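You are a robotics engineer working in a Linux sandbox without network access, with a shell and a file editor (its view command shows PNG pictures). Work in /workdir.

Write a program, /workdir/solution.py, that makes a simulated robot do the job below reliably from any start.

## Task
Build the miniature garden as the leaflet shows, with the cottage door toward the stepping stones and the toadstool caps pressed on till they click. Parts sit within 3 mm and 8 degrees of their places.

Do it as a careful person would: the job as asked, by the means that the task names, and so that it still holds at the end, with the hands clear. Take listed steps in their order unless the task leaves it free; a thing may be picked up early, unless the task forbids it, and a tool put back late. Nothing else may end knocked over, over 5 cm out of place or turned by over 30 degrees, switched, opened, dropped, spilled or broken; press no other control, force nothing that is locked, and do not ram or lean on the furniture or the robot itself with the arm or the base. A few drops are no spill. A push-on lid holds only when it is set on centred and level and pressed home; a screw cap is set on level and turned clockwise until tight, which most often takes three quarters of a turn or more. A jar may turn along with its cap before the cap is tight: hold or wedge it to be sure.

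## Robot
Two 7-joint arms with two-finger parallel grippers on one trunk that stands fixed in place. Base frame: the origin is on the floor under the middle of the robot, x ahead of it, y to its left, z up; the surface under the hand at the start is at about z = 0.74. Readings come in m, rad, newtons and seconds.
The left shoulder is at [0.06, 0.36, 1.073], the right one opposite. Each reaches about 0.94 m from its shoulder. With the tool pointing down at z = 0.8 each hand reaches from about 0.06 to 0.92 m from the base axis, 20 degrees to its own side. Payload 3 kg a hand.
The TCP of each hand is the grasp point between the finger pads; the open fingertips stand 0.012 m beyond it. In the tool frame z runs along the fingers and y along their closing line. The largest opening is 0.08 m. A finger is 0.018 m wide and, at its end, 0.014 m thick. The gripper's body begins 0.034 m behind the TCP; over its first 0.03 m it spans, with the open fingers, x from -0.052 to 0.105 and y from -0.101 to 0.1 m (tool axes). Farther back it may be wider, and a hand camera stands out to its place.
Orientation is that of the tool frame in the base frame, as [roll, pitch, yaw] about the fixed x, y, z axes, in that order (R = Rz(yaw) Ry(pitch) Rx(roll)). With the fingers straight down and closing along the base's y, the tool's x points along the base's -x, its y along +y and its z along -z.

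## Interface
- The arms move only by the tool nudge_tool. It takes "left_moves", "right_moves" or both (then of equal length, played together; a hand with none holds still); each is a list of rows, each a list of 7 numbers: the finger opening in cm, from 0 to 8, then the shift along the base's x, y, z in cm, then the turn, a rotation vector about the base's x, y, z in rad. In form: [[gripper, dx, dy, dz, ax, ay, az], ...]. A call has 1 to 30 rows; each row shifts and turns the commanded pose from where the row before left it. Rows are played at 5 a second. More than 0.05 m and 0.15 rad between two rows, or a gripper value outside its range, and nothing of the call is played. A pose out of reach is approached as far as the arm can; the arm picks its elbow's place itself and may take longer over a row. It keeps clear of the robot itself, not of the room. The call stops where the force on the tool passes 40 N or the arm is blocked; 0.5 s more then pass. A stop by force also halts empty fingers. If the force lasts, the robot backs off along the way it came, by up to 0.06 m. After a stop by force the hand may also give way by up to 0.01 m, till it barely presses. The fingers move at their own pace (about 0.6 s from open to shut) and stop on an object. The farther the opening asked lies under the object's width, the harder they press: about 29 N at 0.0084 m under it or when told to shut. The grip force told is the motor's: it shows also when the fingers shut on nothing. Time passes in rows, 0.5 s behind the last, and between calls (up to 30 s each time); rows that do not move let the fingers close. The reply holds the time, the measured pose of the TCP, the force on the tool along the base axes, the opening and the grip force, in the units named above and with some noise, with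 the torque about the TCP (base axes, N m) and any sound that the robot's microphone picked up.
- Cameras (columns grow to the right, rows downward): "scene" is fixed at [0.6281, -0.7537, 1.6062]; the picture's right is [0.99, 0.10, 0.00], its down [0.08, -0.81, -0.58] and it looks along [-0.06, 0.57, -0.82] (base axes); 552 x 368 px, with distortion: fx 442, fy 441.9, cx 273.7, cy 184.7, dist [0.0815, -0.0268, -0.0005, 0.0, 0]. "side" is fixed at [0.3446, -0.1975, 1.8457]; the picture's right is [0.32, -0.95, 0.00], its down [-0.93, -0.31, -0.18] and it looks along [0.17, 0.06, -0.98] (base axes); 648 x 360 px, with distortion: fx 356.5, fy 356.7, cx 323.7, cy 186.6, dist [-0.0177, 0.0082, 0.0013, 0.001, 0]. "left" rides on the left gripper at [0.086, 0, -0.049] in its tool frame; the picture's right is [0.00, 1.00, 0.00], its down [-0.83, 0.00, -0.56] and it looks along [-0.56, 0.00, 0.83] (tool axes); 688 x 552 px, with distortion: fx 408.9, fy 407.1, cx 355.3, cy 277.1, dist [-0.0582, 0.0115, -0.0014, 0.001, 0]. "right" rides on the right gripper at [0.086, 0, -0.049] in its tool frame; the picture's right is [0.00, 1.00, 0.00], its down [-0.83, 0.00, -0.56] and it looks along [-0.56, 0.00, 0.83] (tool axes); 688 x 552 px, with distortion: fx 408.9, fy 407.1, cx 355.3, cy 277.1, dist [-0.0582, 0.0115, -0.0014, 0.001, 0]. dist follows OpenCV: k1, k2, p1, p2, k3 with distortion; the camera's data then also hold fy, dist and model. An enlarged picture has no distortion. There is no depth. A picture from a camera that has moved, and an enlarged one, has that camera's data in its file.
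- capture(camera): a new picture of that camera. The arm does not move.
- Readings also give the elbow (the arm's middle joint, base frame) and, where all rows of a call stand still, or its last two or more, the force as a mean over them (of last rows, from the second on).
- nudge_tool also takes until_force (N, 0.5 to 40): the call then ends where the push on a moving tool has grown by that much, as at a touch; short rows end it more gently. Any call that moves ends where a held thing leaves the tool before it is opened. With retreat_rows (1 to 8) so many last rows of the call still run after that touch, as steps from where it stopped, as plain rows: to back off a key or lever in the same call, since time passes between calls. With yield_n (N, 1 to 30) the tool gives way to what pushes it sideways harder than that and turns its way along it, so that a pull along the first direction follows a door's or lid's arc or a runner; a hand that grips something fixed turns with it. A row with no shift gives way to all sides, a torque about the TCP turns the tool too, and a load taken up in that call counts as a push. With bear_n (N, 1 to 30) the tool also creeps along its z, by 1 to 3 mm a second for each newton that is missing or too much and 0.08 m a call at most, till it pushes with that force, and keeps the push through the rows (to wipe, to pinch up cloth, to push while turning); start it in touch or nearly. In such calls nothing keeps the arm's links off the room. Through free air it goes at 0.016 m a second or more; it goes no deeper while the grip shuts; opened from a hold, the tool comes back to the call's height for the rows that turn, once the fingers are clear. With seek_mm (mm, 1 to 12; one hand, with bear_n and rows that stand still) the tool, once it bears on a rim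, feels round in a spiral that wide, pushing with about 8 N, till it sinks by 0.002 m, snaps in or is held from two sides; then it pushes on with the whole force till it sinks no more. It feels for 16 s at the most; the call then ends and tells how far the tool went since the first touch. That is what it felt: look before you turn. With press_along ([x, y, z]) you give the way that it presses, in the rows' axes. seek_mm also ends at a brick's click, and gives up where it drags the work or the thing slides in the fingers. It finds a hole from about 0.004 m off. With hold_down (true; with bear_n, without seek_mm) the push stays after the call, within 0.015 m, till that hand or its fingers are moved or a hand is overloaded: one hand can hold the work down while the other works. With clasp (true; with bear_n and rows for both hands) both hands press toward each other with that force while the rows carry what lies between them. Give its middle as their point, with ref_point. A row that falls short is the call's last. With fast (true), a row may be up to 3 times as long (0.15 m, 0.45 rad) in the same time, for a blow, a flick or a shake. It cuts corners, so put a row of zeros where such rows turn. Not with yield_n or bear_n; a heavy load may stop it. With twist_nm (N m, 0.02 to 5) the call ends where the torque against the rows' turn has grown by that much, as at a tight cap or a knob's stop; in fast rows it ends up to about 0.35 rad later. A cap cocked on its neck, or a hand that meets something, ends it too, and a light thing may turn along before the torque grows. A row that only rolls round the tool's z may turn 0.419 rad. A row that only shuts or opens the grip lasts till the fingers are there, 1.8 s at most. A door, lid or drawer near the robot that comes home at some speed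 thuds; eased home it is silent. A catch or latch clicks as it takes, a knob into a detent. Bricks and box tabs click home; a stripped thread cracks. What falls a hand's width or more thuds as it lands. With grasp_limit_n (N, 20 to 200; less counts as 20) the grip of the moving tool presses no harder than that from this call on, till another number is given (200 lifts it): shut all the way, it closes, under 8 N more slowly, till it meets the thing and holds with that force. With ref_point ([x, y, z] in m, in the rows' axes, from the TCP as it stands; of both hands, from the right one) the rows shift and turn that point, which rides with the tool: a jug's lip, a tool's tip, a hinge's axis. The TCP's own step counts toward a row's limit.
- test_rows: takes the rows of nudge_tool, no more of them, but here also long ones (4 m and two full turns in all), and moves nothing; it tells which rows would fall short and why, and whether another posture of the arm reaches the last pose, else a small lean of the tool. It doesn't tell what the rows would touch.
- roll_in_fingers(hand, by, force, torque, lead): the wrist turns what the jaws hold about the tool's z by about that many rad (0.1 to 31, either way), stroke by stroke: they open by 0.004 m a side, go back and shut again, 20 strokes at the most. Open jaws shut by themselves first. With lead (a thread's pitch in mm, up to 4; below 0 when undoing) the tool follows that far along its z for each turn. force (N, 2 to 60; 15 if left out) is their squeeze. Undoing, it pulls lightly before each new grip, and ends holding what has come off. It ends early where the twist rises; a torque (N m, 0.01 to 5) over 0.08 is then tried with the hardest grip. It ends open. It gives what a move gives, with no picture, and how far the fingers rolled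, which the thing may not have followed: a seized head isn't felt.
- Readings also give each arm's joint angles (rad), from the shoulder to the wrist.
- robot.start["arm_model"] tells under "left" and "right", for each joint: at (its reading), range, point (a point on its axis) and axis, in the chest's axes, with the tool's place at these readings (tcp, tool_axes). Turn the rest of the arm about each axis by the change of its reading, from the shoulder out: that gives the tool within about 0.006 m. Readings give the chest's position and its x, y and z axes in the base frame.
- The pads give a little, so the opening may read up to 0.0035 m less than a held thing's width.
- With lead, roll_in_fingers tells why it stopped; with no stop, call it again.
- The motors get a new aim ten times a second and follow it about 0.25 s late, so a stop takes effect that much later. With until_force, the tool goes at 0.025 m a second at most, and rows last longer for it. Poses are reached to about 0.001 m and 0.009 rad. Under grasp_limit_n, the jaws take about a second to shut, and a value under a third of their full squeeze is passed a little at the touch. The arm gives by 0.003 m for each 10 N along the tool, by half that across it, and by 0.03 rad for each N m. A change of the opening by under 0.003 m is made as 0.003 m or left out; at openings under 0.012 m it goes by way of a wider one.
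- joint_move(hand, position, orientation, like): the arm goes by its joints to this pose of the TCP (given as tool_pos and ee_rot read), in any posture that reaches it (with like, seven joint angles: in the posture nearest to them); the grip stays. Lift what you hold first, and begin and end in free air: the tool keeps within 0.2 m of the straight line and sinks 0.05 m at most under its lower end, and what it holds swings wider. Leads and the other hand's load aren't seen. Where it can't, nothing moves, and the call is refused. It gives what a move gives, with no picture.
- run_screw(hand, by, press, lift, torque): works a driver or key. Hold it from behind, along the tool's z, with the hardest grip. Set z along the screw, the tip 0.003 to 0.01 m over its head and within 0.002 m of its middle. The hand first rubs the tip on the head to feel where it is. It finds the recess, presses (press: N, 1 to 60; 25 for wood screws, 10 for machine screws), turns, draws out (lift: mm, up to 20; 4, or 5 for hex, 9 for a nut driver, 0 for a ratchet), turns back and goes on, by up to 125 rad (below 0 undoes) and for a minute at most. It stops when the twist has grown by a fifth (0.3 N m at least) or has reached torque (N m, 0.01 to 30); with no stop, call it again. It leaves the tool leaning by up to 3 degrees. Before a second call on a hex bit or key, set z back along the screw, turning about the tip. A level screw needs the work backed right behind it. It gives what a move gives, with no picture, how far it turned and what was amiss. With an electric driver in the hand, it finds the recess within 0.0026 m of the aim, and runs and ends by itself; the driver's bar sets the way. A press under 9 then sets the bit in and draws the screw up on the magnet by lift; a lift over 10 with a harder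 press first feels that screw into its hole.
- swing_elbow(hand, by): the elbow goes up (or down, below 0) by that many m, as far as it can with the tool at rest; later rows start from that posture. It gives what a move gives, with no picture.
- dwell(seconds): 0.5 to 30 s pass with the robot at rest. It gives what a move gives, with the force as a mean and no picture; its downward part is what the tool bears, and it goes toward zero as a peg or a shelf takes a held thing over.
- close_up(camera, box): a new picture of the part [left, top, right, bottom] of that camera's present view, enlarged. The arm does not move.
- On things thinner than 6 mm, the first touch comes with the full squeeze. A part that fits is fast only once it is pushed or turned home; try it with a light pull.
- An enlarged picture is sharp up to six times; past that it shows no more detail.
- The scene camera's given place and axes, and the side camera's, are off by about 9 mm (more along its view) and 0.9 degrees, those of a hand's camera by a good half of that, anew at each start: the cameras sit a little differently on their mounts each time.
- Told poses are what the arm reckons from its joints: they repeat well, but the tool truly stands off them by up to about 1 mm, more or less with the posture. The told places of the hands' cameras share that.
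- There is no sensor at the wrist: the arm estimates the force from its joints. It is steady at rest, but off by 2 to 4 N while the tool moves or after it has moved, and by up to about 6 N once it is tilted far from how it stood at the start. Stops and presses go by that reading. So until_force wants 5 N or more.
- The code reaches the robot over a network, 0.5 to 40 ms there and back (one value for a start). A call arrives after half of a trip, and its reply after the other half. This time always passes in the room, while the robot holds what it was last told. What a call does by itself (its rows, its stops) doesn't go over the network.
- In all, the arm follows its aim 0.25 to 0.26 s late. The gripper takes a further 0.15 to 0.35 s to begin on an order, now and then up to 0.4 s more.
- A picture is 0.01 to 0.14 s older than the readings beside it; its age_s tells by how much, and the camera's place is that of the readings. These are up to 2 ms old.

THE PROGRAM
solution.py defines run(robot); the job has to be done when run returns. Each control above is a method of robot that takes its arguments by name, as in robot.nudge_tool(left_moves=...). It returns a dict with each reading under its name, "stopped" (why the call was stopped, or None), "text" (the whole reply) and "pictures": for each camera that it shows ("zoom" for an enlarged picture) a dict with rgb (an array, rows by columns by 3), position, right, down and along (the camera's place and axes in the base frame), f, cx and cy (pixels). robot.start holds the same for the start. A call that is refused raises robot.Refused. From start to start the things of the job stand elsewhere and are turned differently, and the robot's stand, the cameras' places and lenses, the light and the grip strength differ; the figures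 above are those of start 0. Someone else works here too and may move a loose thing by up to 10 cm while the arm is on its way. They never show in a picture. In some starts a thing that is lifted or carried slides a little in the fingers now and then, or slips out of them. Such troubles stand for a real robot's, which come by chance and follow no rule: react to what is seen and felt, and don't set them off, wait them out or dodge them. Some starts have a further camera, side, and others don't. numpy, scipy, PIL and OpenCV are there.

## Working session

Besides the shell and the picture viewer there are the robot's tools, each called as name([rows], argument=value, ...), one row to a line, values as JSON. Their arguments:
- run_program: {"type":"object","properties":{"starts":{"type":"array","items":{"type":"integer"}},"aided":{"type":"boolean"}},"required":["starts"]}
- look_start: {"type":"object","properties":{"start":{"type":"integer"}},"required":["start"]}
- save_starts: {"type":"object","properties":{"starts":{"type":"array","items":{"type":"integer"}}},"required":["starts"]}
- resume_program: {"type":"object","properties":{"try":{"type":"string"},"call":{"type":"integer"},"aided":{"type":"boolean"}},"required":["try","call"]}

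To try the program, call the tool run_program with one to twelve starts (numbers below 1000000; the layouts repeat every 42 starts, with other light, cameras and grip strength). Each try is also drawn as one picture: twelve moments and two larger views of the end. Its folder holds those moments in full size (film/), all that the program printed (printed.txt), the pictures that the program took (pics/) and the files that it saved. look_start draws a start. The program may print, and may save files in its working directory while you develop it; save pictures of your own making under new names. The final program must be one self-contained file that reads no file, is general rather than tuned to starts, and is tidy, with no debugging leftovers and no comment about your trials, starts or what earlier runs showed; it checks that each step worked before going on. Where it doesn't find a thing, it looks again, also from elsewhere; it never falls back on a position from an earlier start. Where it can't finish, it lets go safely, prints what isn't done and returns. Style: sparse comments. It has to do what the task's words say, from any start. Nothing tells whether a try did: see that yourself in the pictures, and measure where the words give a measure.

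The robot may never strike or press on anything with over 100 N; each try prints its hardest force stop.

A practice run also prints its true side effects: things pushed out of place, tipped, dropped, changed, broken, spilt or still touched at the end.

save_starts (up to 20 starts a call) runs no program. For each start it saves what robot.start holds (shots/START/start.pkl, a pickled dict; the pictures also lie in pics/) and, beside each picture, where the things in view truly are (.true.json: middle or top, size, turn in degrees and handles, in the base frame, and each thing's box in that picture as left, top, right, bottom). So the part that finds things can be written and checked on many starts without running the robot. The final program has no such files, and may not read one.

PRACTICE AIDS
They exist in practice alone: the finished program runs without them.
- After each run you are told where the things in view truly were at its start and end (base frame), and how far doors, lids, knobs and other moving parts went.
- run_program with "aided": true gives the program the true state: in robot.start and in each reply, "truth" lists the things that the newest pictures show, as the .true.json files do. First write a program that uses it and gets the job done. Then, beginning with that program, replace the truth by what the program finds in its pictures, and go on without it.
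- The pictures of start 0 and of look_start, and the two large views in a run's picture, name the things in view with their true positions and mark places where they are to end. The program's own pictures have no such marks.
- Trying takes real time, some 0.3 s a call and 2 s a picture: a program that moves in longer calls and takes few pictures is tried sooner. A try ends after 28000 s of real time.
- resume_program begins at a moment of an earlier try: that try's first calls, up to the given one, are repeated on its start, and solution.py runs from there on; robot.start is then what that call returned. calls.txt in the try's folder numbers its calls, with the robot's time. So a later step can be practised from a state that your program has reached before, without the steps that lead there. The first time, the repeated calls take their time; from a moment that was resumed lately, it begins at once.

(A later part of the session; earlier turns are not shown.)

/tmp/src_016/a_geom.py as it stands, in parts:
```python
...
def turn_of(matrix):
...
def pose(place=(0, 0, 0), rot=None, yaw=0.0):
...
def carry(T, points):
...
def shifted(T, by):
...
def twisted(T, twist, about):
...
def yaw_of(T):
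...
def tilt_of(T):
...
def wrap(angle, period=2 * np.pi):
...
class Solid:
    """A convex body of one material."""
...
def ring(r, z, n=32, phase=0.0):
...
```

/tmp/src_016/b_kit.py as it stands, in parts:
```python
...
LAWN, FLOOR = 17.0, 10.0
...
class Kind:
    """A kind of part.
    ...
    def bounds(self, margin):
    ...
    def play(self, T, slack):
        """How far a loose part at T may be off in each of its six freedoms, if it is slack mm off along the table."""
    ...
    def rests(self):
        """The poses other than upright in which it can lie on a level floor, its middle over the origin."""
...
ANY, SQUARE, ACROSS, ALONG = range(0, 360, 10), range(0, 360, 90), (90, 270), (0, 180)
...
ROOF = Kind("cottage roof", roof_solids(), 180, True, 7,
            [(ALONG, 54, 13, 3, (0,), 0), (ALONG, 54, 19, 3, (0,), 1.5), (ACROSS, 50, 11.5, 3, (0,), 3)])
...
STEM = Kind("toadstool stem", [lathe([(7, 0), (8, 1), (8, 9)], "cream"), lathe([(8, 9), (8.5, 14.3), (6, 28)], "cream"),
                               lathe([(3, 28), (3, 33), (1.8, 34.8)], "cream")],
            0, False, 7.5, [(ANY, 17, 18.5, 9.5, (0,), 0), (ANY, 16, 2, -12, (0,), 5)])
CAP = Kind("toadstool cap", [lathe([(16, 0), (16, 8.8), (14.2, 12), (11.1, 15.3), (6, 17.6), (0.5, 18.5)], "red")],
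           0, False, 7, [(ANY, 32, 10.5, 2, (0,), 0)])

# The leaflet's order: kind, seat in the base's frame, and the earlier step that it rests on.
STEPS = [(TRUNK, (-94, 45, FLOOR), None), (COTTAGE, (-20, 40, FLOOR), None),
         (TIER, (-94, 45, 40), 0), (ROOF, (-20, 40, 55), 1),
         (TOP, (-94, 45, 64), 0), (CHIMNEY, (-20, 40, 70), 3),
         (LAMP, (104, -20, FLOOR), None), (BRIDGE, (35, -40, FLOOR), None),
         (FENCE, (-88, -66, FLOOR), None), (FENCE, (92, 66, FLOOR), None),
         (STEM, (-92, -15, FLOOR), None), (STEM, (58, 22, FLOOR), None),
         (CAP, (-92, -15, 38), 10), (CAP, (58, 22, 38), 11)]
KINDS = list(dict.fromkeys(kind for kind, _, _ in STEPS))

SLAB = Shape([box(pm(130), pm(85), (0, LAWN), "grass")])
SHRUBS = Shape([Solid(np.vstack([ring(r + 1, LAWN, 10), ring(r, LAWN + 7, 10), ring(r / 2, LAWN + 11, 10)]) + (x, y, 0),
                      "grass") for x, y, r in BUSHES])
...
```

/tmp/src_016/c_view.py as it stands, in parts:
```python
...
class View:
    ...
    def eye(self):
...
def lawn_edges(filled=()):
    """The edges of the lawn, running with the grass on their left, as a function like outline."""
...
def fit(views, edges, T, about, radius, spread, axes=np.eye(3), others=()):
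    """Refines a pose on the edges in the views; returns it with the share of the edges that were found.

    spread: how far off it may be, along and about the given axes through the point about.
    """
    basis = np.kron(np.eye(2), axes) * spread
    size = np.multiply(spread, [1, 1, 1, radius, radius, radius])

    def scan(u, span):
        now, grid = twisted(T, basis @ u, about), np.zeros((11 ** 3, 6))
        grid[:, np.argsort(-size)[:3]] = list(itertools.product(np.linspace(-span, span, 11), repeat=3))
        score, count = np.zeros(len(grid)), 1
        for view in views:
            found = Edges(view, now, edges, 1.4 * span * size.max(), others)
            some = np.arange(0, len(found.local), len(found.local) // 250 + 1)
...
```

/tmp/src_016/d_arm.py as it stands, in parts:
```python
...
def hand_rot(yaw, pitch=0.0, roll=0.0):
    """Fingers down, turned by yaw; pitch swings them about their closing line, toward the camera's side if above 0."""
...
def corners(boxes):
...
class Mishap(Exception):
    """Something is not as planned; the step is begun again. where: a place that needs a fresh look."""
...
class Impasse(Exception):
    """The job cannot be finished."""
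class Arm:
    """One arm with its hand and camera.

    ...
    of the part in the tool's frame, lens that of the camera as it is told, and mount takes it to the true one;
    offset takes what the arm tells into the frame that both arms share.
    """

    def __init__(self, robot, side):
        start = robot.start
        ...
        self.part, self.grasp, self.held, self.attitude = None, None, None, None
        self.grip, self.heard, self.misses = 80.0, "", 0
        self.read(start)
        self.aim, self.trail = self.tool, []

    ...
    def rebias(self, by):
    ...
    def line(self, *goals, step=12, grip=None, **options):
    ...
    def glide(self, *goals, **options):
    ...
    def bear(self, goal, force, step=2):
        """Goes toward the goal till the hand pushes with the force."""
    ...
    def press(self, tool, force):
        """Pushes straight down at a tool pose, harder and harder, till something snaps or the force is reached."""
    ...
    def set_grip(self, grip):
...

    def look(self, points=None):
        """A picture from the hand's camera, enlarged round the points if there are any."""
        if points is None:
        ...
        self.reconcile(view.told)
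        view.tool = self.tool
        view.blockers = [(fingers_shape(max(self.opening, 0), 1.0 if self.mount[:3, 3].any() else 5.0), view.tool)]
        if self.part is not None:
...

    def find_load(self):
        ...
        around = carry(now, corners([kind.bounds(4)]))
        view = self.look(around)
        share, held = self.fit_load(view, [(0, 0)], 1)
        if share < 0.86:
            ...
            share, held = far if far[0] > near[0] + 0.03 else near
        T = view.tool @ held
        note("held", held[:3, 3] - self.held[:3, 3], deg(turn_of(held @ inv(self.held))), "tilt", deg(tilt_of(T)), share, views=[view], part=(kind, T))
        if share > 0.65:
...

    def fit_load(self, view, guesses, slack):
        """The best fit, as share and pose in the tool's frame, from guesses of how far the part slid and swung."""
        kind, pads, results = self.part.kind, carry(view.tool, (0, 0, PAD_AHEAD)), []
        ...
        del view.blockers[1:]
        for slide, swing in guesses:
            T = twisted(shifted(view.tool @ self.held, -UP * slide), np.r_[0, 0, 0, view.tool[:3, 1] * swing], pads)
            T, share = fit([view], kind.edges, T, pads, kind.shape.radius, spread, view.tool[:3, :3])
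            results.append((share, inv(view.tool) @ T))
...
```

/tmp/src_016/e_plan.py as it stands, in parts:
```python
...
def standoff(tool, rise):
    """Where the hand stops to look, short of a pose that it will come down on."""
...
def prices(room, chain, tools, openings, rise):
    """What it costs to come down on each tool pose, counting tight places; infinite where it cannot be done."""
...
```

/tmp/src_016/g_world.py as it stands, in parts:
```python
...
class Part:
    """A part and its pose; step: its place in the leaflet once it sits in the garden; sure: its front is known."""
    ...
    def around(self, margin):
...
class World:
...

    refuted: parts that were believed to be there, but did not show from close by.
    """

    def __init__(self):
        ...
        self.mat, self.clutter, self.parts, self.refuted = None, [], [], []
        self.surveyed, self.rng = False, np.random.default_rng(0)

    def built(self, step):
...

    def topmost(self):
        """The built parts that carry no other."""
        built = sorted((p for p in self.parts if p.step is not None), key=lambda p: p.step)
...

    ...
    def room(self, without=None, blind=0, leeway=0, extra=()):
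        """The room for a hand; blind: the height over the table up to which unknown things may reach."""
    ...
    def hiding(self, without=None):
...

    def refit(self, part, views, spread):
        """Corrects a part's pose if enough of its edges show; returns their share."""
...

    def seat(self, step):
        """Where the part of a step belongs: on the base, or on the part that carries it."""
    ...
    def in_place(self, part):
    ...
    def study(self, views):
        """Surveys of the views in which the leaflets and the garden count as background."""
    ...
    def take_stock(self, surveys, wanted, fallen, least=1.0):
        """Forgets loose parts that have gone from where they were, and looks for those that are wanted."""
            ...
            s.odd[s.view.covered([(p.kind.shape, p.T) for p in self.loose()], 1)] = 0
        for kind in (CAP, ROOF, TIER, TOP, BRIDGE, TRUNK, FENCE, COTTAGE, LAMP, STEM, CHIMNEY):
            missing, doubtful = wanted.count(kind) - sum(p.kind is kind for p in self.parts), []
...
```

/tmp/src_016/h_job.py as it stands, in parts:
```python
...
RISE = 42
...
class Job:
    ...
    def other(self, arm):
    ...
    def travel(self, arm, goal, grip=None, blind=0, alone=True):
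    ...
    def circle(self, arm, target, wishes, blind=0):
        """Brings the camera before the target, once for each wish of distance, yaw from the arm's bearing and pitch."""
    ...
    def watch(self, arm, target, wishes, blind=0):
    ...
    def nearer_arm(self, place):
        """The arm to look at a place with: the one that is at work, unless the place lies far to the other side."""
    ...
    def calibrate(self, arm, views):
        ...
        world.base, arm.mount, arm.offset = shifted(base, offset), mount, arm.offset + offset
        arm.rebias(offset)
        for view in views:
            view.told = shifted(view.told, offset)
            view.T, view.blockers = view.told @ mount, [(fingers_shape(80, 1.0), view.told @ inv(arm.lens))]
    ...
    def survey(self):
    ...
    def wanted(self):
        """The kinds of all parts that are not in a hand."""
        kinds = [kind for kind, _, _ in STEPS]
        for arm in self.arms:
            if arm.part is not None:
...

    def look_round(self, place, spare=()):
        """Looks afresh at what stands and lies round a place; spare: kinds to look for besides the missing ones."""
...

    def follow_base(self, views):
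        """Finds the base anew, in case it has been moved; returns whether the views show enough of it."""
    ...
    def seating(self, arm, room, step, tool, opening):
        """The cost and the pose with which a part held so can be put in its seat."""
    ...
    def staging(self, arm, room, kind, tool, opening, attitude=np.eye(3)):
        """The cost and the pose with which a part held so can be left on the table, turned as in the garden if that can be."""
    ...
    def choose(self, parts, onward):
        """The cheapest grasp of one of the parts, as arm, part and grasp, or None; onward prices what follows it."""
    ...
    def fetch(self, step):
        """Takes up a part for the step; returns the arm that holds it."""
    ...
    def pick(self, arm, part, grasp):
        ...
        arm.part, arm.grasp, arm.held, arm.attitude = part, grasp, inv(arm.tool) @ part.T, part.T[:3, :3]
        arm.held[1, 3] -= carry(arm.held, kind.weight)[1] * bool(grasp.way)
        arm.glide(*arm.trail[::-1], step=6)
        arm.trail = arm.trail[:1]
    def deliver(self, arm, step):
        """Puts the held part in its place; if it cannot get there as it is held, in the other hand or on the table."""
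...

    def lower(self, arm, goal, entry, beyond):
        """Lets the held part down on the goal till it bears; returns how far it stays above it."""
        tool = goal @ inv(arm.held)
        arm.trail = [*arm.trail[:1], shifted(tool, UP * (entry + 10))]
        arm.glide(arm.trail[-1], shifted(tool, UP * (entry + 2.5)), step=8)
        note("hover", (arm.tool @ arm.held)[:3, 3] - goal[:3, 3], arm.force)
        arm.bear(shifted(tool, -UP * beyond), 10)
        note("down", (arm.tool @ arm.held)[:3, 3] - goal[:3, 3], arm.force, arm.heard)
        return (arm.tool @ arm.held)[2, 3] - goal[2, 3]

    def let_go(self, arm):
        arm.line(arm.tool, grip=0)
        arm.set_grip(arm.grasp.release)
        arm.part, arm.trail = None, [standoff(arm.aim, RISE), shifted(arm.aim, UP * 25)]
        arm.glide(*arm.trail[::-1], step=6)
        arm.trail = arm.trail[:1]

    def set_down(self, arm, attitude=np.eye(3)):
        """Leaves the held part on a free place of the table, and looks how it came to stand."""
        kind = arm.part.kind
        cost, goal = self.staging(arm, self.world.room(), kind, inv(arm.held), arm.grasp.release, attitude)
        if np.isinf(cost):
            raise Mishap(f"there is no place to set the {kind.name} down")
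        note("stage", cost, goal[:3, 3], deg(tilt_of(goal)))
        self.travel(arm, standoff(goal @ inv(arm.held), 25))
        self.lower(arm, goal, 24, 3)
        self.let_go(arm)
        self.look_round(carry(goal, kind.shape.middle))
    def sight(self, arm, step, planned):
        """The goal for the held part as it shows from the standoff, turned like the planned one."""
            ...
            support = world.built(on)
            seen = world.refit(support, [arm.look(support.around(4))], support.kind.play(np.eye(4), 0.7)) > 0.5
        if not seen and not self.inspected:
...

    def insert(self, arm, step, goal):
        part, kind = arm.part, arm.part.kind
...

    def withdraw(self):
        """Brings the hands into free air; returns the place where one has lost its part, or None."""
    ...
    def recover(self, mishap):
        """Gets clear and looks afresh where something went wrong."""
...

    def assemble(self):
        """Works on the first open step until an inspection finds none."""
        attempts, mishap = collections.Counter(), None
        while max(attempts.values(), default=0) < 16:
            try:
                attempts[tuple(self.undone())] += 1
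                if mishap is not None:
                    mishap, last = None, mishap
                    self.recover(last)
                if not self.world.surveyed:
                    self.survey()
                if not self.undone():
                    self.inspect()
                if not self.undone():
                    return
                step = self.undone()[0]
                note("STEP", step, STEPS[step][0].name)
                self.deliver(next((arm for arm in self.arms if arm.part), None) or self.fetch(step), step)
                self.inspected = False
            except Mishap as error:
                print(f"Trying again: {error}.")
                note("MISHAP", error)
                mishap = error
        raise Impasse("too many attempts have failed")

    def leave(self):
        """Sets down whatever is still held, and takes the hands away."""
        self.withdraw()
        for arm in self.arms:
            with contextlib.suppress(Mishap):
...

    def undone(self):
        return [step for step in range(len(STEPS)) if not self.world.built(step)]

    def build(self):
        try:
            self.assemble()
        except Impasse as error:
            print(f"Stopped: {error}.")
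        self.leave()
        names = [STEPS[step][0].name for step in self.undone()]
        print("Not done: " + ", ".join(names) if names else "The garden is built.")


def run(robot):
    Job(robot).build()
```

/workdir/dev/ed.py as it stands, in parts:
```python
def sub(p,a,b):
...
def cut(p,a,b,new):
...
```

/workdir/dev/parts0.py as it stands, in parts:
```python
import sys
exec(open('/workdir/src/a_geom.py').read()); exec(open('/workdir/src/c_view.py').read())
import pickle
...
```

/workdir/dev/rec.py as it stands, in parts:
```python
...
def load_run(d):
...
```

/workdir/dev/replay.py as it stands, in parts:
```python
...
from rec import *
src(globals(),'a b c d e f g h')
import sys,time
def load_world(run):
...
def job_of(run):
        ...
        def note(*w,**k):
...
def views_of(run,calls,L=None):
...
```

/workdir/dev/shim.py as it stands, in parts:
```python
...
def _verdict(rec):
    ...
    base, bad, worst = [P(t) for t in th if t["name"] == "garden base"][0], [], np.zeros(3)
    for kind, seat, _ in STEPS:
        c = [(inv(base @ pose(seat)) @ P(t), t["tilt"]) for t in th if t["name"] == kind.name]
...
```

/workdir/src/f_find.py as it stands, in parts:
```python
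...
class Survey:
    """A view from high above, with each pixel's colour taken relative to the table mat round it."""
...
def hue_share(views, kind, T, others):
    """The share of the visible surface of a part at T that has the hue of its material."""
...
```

```bash
cd /workdir/dev; python3 - <<'E'
from rec import *
import collections
c=collections.Counter()
for run in ('016_start53','016_start52','016_start61','015_start2','016_start48'):
    st,L=load_run(run)
    for n,a,r in L:
        if r.get('heard'): c[n,r['heard']]+=1
print(c, [k for k in L[-1][2]], L[-1][0])
E
python3 - <<'E'
from ed import *
# kit
sub('b_kit.py','''# The leaflet's order: kind, seat in the base's frame, and the earlier step that it rests on.
''','''TOADSTOOL = Kind("toadstool", STEM.shape.solids[:2] + [Solid(CAP.shape.points + UP * 28, "red")],
                 0, False, 7.5, [(ANY, 32, 38.5, 30, (0,), 0)])

# The leaflet's order: kind, seat in the base's frame, and the earlier step that it rests on.
# The last two steps take the place of a stem's and a cap's once these have clicked together.
''')
sub('b_kit.py','''(CAP, (58, 22, 38), 11)]
KINDS = list(dict.fromkeys(kind for kind, _, _ in STEPS))
''','''(CAP, (58, 22, 38), 11),
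         (TOADSTOOL, (-92, -15, FLOOR), None), (TOADSTOOL, (58, 22, FLOOR), None)]
''')
# arm
sub('d_arm.py','''        self.grip, self.heard, self.misses = 80.0, "", 0
''','''        self.grip, self.heard, self.misses, self.tint = 80.0, "", 0, np.zeros(3)
''')
sub('d_arm.py','''    offset takes what the arm tells into the frame that both arms share.
''','''    offset takes what the arm tells into the frame that both arms share; tint is the mat's colour in this camera.
''')
sub('d_arm.py','''        view.tool = self.tool
''','''        view.tool, view.tint = self.tool, self.tint
''')
cut('d_arm.py','        view = self.look(around)\n','        T = view.tool @ held\n','''        view, unmoved = self.look(around), [(0, 0, aside) for aside in (0, -1.2, 1.2)]
        share, held = self.fit_load(view, unmoved, 1)
        if share < 0.86:
            view = self.look(np.vstack([carry(now, corners([kind.bounds(12)])), around - UP * 28]))
            guesses = itertools.product((0, 8, 16, 24), (0, -0.25, 0.25, -0.5, 0.5, -0.8, 0.8), [0])
            near, far = self.fit_load(view, unmoved, 1), self.fit_load(view, guesses, 2)
            share, held = far if far[0] > max(near[0] + 0.03, 0.72) else near
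''')
sub('d_arm.py','''from guesses of how far the part slid and swung."""''','''from guesses of the part's slide, swing and shift aside."""''')
sub('d_arm.py','''        for slide, swing in guesses:
            T = twisted(shifted(view.tool @ self.held, -UP * slide), np.r_[0, 0, 0, view.tool[:3, 1] * swing], pads)
''','''        for slide, swing, aside in guesses:
            T = twisted(shifted(view.tool @ self.held, -UP * slide), np.kron((aside, swing), view.tool[:3, 1]), pads)
''')
# world
sub('g_world.py','''    refuted: parts that were believed to be there, but did not show from close by.
''','''    due: the steps that make up the garden; refuted: parts that were believed to be there, but did not show from close by.
''')
sub('g_world.py','''        self.surveyed, self.rng = False, np.random.default_rng(0)
''','''        self.due = [step for step, (kind, _, _) in enumerate(STEPS) if kind is not TOADSTOOL]
        self.surveyed, self.rng = False, np.random.default_rng(0)
''')
sub('g_world.py','''    def topmost(self):
''','''    def undone(self):
        """The open steps; that of a cap stays open till the cap has clicked."""
        return [step for step in self.due if not self.built(step) or STEPS[step][0] is CAP]

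    def join(self, step):
        """Makes one part of the cap of this step and its stem, and returns it."""
        stem = self.built(STEPS[step][2])
        self.parts.remove(self.built(step))
        self.due = [s for s in self.due if s not in (step, stem.step)] + [step + 2]
        stem.kind, stem.step = TOADSTOOL, step + 2
        return stem

    def topmost(self):
''')
cut('g_world.py','    def refit(self','    def seat(self','''    def hue_share(self, part, views, T):
        return hue_share(views, part.kind, T, self.hiding(part))

    def refit(self, part, views, spread):
        """Corrects a part's pose if enough of its edges show; returns their share, lessened where its colour is wrong."""
        about = part.middle() if part.step is None else part.T[:3, 3]
        T, share = fit(views, part.kind.edges, part.T, about, part.kind.shape.radius, spread, others=self.hiding(part))
        share *= min(0.5 + 1.25 * self.hue_share(part, views, T), 1)
        note("refit", part.kind.name, T[:3, 3], T[:3, 3] - part.T[:3, 3], deg(turn_of(T @ inv(part.T))), share, views=views, part=(part.kind, T))
        if share > 0.45:
            part.T = T
        return share

    def fit_base(self, views, spread, about, guess):
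        built = [p for p in self.parts if p.step is not None]
        edges = lawn_edges([STEPS[p.step][1][:2] for p in built])
        riders = [(p.kind.shape, guess @ inv(self.base) @ p.T) for p in built]
        T, share = fit(views, edges, guess, about, 130, spread, others=[*riders, (SHRUBS, guess)])
        note("base", carry(T @ inv(self.base), about) - about, deg(wrap(yaw_of(T) - yaw_of(self.base))), share, views=views, edges=(edges, T))
        return T if share > 0.33 else None

    def refit_base(self, views, spread, about, guess=None):
        """Corrects the base's pose, with all that sits on it; returns whether it was found."""
        T = self.fit_base(views, spread, about, self.base if guess is None else guess)
        if T is not None:
            for part in self.parts:
                if part.step is not None:
                    part.T = T @ inv(self.base) @ part.T
            self.base = T
        return T is not None

    def align(self, views, about):
        """Corrects the pose of views taken from one place, so that the base in the first lies just where it is known to be."""
        T = self.fit_base(views[:1], (0.7, 0.7, 0.7, 1e-4, 1e-4, 0.003), about, self.base)
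        for view in views if T is not None else ():
            view.T = self.base @ inv(T) @ view.T

''')
sub('g_world.py','for kind in (CAP, ROOF,','for kind in (TOADSTOOL, CAP, ROOF,')
# job
sub('h_job.py','''        arm.rebias(offset)
''','''        arm.rebias(offset)
        arm.tint = Survey(views[0], world.table).tint
''')
sub('h_job.py','''        kinds = [kind for kind, _, _ in STEPS]
''','''        kinds = [STEPS[step][0] for step in self.world.due]
''')
cut('h_job.py','    def look_round(','    def follow_base','''    def look_round(self, place, least=1.0):
        """Looks afresh at what stands and lies round a place."""
        world, arm = self.world, self.nearer_arm(place)
        views = list(self.watch(arm, np.r_[place[:2], world.table], ((300, 0, 15), (280, 60, 0), (280, -60, 0)), 70))
        self.follow_base(views)
        world.take_stock(world.study(views), self.wanted(), True, least)

''')
sub('h_job.py','''        arm.held[1, 3] -= carry(arm.held, kind.weight)[1] * bool(grasp.way)
''','''        arm.held[1, 3] -= carry(arm.held, kind.weight if grasp.way else grasp.tool[:3, 3])[1]
''')
cut('h_job.py','    def lower(','    def set_down','''    def lower(self, arm, goal, entry, beyond):
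        """Lets the held part down on the goal till it bears; returns how far it stays above it."""
        tool = goal @ inv(arm.held)
        hover = shifted(tool, UP * (entry + 2.5))
        arm.trail = [*arm.trail[:1], shifted(tool, UP * (entry + 10))]
        arm.glide(arm.trail[-1], hover, step=8)
        note("hover1", (arm.tool @ arm.held)[:3, 3] - goal[:3, 3], arm.force)
        arm.aim = shifted(arm.aim, (arm.tool @ arm.held - goal)[:3, 3] * (0.6, 0.6, 0))
        arm.line(hover)
        note("hover", (arm.tool @ arm.held)[:3, 3] - goal[:3, 3], arm.force)
        arm.bear(shifted(tool, -UP * beyond), 10)
        note("down", (arm.tool @ arm.held)[:3, 3] - goal[:3, 3], arm.force, arm.heard)
        return (arm.tool @ arm.held)[2, 3] - goal[2, 3]

    def let_go(self, arm):
        """Opens the fingers and dips them before they rise, since a light part may cling to a pad."""
        arm.line(arm.tool, grip=0)
        arm.set_grip(arm.grasp.release)
        arm.part, arm.trail = None, [standoff(arm.aim, RISE), shifted(arm.aim, UP * 25)]
        arm.glide(shifted(arm.aim, -UP * 1.7), shifted(arm.aim, UP * 8), step=2)
        arm.glide(*arm.trail[::-1], step=6)
        arm.trail = arm.trail[:1]

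''')
sub('h_job.py','''        kind = arm.part.kind
        cost, goal = self.staging(arm, self.world.room(), kind,''','''        kind, room = arm.part.kind, self.world.room()
        cost, goal = self.staging(arm, room, kind,''')
sub('h_job.py','''        self.lower(arm, goal, 24, 3)
''','''        self.lower(arm, goal, 24, 3 + min(room.gap([goal @ inv(arm.held)], arm.opening)[0], 20))
''')
sub('h_job.py','''support.kind.play(np.eye(4), 0.7)) > 0.5''','''support.kind.play(np.eye(4), 0.7)) > 0.6''')
cut('h_job.py','    def insert(','    def withdraw','''    def feel_in(self, arm, step, goal):
        """Lowers the held part, also a little to each side, till it bears at its seat's height; returns that seat or None."""
        kind = arm.part.kind
        for aside in ((0, 0), (0, 0), (1.5, 0), (-1.5, 0), (0, 1.5), (0, -1.5)):
            goal = self.sight(arm, step, goal)
            tool = goal @ inv(arm.held)
            moved = norm(standoff(tool, kind.entry + 10)[:3, 3] - arm.aim[:3, 3]) > 25 or norm(turn_of(tool @ inv(arm.aim))) > 0.2
            if moved or np.isinf(prices(self.world.room(leeway=1.5), arm.chain, [tool], arm.grasp.release, kind.entry + 10)[0]):
                raise Mishap(f"the {kind.name} has shifted in the hand")
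            height = self.lower(arm, shifted(goal, (*aside, 0)), kind.entry, 5)
            if -3.2 < height < (3 if kind is CAP else 1.9):
                return goal
            arm.glide(*arm.trail[::-1], step=6)
            if height < 0:
                break
        return None

    def insert(self, arm, step, goal):
        part, kind = arm.part, arm.part.kind
        self.travel(arm, standoff(goal @ inv(arm.held), kind.entry + 10))
        arm.heard = ""
        seat = self.feel_in(arm, step, goal)
        if seat is None:
            arm.misses += 1
            self.set_down(arm)
            raise Mishap(f"the {kind.name} does not go in", goal[:3, 3])
        if kind is CAP:
            arm.press(seat @ inv(arm.held), 26)
        part.T, part.step = seat, step
        self.world.parts.append(part)
        self.let_go(arm)
        if kind is CAP and "snap" in arm.heard:
            part = self.world.join(step)
        self.verify(part, [arm.look(part.around(6))])

    def press_home(self, cap):
        """Presses on a cap with the shut fingers till it clicks; if it does not, it is to be set on anew."""
        crown = carry(cap.T, UP * CAP.shape.high[2])
        arm, tools = self.nearer_arm(crown), [pose(crown + UP * 12, hand_rot(yaw)) for yaw in rad(np.arange(0, 360, 15))]
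        cost = prices(self.world.room(cap), arm.chain, tools, 0, 10) + [0.1 * norm(turn_of(T @ inv(arm.aim))) for T in tools]
        if np.isfinite(cost.min()) and "snap" not in arm.heard:
            tool = tools[cost.argmin()]
            self.travel(arm, standoff(tool, 0), 0)
            arm.glide(shifted(tool, UP * 4))
            arm.bear(shifted(tool, -UP * 4), 10)
            arm.press(tool, 30)
            arm.glide(arm.trail[0], step=6)
        if "snap" not in arm.heard:
            cap.step = None
            raise Mishap("the toadstool cap did not click", crown)
        self.world.join(cap.step)
        arm.heard = ""

    # Checking

    def close_views(self, parts, place, wishes):
        """For each of the built parts, enlarged views from several sides; also returns whether the base showed."""
        world, arm = self.world, self.nearer_arm(place)
        sides = [[arm.look(), *(arm.look(part.around(10)) for part in parts)] for _ in self.circle(arm, place, wishes)]
        wide = [side[0] for side in sides]
        seen = self.follow_base(wide) or world.refit_base(wide, (1, 1, 0.3, 1e-4, 1e-4, 0.005), place)
        for side in sides:
            world.align(side, place)
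        return [[side[k + 1] for side in sides] for k in range(len(parts))], seen

    def verify(self, part, views):
        """Counts a built part as loose again if these views and closer ones show it askew, or if it is not there."""
        world, place, spin = self.world, part.middle(), 1 if part.kind.period else 0.001
        seat, put = inv(world.base) @ part.T, part.T
        if world.refit(part, views, (0.8, 0.8, 0.5, 0.015, 0.015, 0.03 * spin)) > 0.7 and world.in_place(part):
            return
        part.T = put
        views, fits = self.close_views([part], place, ((170, 50, 0), (170, -50, 0)))[0][0], []
        put = world.base @ seat
        for lean in [(0, 0, 0), *ring(0.2, 0, 6), *ring(0.38, 0, 12)]:
            for spread in ((1.5, 1.5, 3, 0.02, 0.02, 0.03 * spin), (1, 1, 1, 0.07, 0.07, 0.15 * spin)):
                part.T = twisted(put, np.r_[0, 0, 0, lean], put[:3, 3] + UP * 4)
                fits.append((world.refit(part, views, spread) - 0.05 * any(lean), part.T))
            if max(share for share, _ in fits) > 0.72:
                break
        share, part.T = max(fits, key=lambda result: result[0])
        if share <= 0.62:
            part.T = put
            self.look_for(part, world.hue_share(part, views, put) > 0.4)
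        elif not world.in_place(part):
            print(f"The {part.kind.name} does not sit well.")
            self.redone[part.step] += 1
            if self.redone[part.step] <= 3:
                part.step = None

    def look_for(self, part, likely):
        """Looks round for a built part that did not show clearly; if it is likely there and turns up nowhere else, it stays."""
        world, loose = self.world, len(self.world.loose(part.kind))
        world.parts.remove(part)
        self.look_round(part.middle(), 1.25 if likely else 1.0)
        if likely and len(world.loose(part.kind)) <= loose:
            world.parts.append(part)
        else:
            print(f"The {part.kind.name} has left its place.")

    def inspect(self):
        """Looks the garden over from three sides and checks each part that carries no other."""
        parts, middle = self.world.topmost(), carry(self.world.base, UP * 40)
        views, self.inspected = self.close_views(parts, middle, ((250, 0, 0), (250, 90, 0), (250, -90, 0)))
        for part, own in zip(parts, views):
            self.verify(part, own)

    # The whole job

''')
cut('h_job.py','    def assemble(','    def leave','''    def assemble(self):
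        """Works on the first open step until an inspection finds none."""
        world, attempts, mishap = self.world, collections.Counter(), None
        while max(attempts.values(), default=0) < 16:
            try:
                attempts[tuple(world.undone())] += 1
                if mishap is not None:
                    mishap, last = None, mishap
                    self.recover(last)
                if not world.surveyed:
                    self.survey()
                if not world.undone():
                    self.inspect()
                if not world.undone():
                    return
                step = world.undone()[0]
                note("STEP", step, STEPS[step][0].name)
                if world.built(step):
                    self.press_home(world.built(step))
                else:
                    self.deliver(next((arm for arm in self.arms if arm.part), None) or self.fetch(step), step)
                self.inspected = False
            except Mishap as error:
                print(f"Trying again: {error}.")
                note("MISHAP", error)
                mishap = error
        raise Impasse("too many attempts have failed")

''')
cut('h_job.py','    def undone(self):','def run(robot)','''    def build(self):
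        try:
            self.assemble()
        except Impasse as error:
            print(f"Stopped: {error}.")
        self.leave()
        world = self.world
        names = [STEPS[s][0].name for s in world.due if s in world.undone() or not world.in_place(world.built(s))]
        print("Not done: " + ", ".join(names) if names else "The garden is built.")


''')
sub('d_arm.py','''    def look(self, points=None):''','''    def look(self, points=None):''')
E
sed -i 's/for kind, seat, _ in STEPS:/for kind, seat, _ in STEPS[:14]:/' shim.py; sed -i "s/^src(globals(),'a b c d e f g h')/src(globals(),'a b c d e f g h'); KINDS=list(dict.fromkeys(k for k,_,_ in STEPS))/" replay.py; grep -n KINDS ../src/*.py x_drop.py; cat x_drop.py; cat build.py
```

```text
Counter({('nudge_tool', 'snap'): 9, ('nudge_tool', 'thud'): 3}) ['stopped', 'text', 'taken', 'truth', 'pictures'] capture

# forced drops, to exercise the recovery
_play, _dropped, _drng = Arm.play, set(), [None]


def _dropping(self, poses, grip=None, **options):
    if _drng[0] is None:
        _drng[0] = np.random.default_rng(int(abs(self.robot.start["pictures"]["scene"]["position"][0]) * 1e4) + SEED)
    if self.part is not None and len(poses) > 8 and not options and not self.trail and _STEP[0] not in _dropped:
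        _dropped.add(_STEP[0])
        if _drng[0].random() < (0.9 if self.part.kind in (CAP, FENCE, ROOF) else 0.3):
            k = int(_drng[0].integers(0, len(poses) - 5))
            _play(self, poses[:k]) if k else None
            z = self.tool[2, 3]
            here = self.aim
            tipped = shifted(here, UP * 35) @ pose(rot=turn((0, _drng[0].uniform(0.7, 1.2), 0)))
            if _drng[0].random() < PTIP and k > 2 and (np.array(_JOB[0].world.room().judge(self.chain, self.chain.between(here, tipped, 20, 0.2), 60, self.load())).min(1) > (12, 12, 0.1)).all():
                self.line(tipped)
                _play(self, [self.aim] * 4, min(self.opening + 30, 80))
            else:
                _play(self, poses[k:k + 4], min(self.opening + 14, 80))
            _play(self, [self.aim] * 5, 0)
            th = self.robot.capture(camera="scene")["truth"]
            th = th["things"] if isinstance(th, dict) else th
            note("DROP", self.part.kind.name, self.tool[:3, 3], z, [(np.array(t["centre"]) * 1000, t["tilt"]) for t in th if t["name"] == self.part.kind.name])
            return "the held thing left the tool"
    return _play(self, poses, grip, **options)


Arm.play = _dropping
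_STEP, _carry = [0], Job.deliver


def _carry_out(self, arm, step):
    _STEP[0], _JOB[0] = step, self
    return _carry(self, arm, step)


Job.deliver = _carry_out
SEED, PDROP, PTIP, _JOB = 1, 0.5, 0.7, [None]
import sys,glob,re,ast
src=''.join(open(f).read() for f in sorted(glob.glob('/workdir/src/*.py')))
if 'final' in sys.argv:
    lines=src.split('\n'); drop=set()
    for n in ast.walk(ast.parse(src)):
        if isinstance(n,ast.Expr) and isinstance(n.value,ast.Call) and getattr(n.value.func,'id','')=='note': drop|=set(range(n.lineno-1,n.end_lineno))
    src='\n'.join(l for i,l in enumerate(lines) if i not in drop)
else:
    src+=open('/workdir/dev/shim.py').read()
    for f in sys.argv[1:]: src+=open(f).read()
compile(src,'solution.py','exec')
open('/workdir/solution.py','w').write(src); print(len(src.split('\n')),'lines')
```

```bash
cd /workdir/dev; python3 - <<'E'
from ed import *
sub('h_job.py','''        arm.heard = ""
        seat = self.feel_in''','''        seat = self.feel_in''')
sub('h_job.py','''        if kind is CAP and "snap" in arm.heard:
''','''        if kind is CAP and self.clicked():
''')
cut('h_job.py','    def press_home(','    # Checking','''    def clicked(self):
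        """Whether a click has been heard since this was last asked."""
        heard = self.arms[0].heard + self.arms[1].heard
        self.arms[0].heard = self.arms[1].heard = ""
        return "snap" in heard

    def press_home(self, cap):
        """Presses on a cap with the shut fingers till it clicks; if it does not, it is to be set on anew."""
        crown = carry(cap.T, UP * CAP.shape.high[2])
        arm, tools = self.nearer_arm(crown), [pose(crown + UP * 12, hand_rot(yaw)) for yaw in rad(np.arange(0, 360, 15))]
        cost = prices(self.world.room(cap), arm.chain, tools, 0, 10) + [0.1 * norm(turn_of(T @ inv(arm.aim))) for T in tools]
        if np.isfinite(cost.min()) and "snap" not in arm.heard:
            tool = tools[cost.argmin()]
            self.travel(arm, standoff(tool, 0), 0)
            arm.glide(shifted(tool, UP * 4))
            arm.bear(shifted(tool, -UP * 4), 10)
            arm.press(tool, 30)
            arm.glide(arm.trail[0], step=6)
        if not self.clicked():
            cap.step = None
            raise Mishap("the toadstool cap did not click", crown)
        self.world.join(cap.step)

''')
sub('h_job.py','''        world, place, spin = self.world, part.middle(), 1 if part.kind.period else 0.001
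        seat, put = inv(world.base) @ part.T, part.T
''','''        world, put, spin = self.world, part.T, 1 if part.kind.period else 0.001
''')
sub('h_job.py','''        views, fits = self.close_views([part], place, ((170, 50, 0), (170, -50, 0)))[0][0], []
        put = world.base @ seat
''','''        (views,), _ = self.close_views([part], part.middle(), ((170, 50, 0), (170, -50, 0)))
        put, fits = part.T, []
''')
cut('h_job.py','    def look_for(','    def inspect(','''    def look_for(self, part, likely):
        """Looks round for a built part that did not show clearly; if it is likely there and turns up nowhere else, it stays."""
        world, loose = self.world, self.world.loose(part.kind)
        world.parts.remove(part)
        self.look_round(part.middle(), 1.25 if likely else 1.0)
        found = next((p for p in world.loose(part.kind) if p not in loose), None)
        if found is not None:
            world.parts.remove(found)
            part.T = found.T
        if found is not None or likely:
            world.parts.append(part)
        if part not in world.parts or not world.in_place(part):
            print(f"The {part.kind.name} has left its place.")
            part.step, part.sure = None, part.kind is not COTTAGE

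''')
sub('c_view.py','''    basis = np.kron(np.eye(2), axes) * spread
''','''    if not views:
        return T, 0
    basis = np.kron(np.eye(2), axes) * spread
''')
E
cat > t_new.py <<'E'
from replay import *
print(TOADSTOOL.weight,deg(TOADSTOOL.tipping),[deg(tilt_of(T)) for T in TOADSTOOL.rests()],TOADSTOOL.span)
run='016_start53'; st,L=load_run(run)
w=load_world(run); w.parts=[]
for s in range(13):
    p=Part(STEPS[s][0],w.seat(s)); p.step=s; w.parts.append(p)
w.join(12); w.parts.remove(w.built(11)); w.due=[s for s in w.due if s not in(11,13)]+[15]
def note(*a,**k): print(*a)
V=views_of(run,range(326,332),L); print(len(V))
w.take_stock(w.study(V),[STEPS[s][0] for s in w.due],True,1.0)
p=w.loose()[0]; print(p.kind.name,p.T,deg(tilt_of(p.T)))
j=job_of(run); j.world=w
print(j.choose([p],lambda arm,room,grasp,_: j.seating(arm,room,15,grasp.tool,grasp.release)[0]))
# fits of the composite
tint=Survey(views_of(run,[next(i+1 for i,x in enumerate(L) if x[0]=='capture' and x[1]['camera']=='right')],L)[0],740).tint
for n in (264,):
    v=views_of(run,[n],L)[0]; v.tint=tint; w.refit(w.built(14),[v],(0.8,0.8,0.5,0.015,0.015,1e-4))
E
python3 t_new.py; cd ..; python3 dev/build.py
```

```text
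[-0.04 -0.04 28.47] 13.813836099562966 [np.float64(73.57081695276024), np.float64(170.66251516164667), np.float64(119.2397273255428), np.float64(155.62174913407017)] 16.0
3
toadstool [[   0.06    0.96   -0.29  600.35]
 [  -0.44    0.28    0.85 -142.33]
 [   0.9     0.07    0.44  759.36]
 [   0.      0.      0.      1.  ]] 64.11459109628096
None
2208 lines
```

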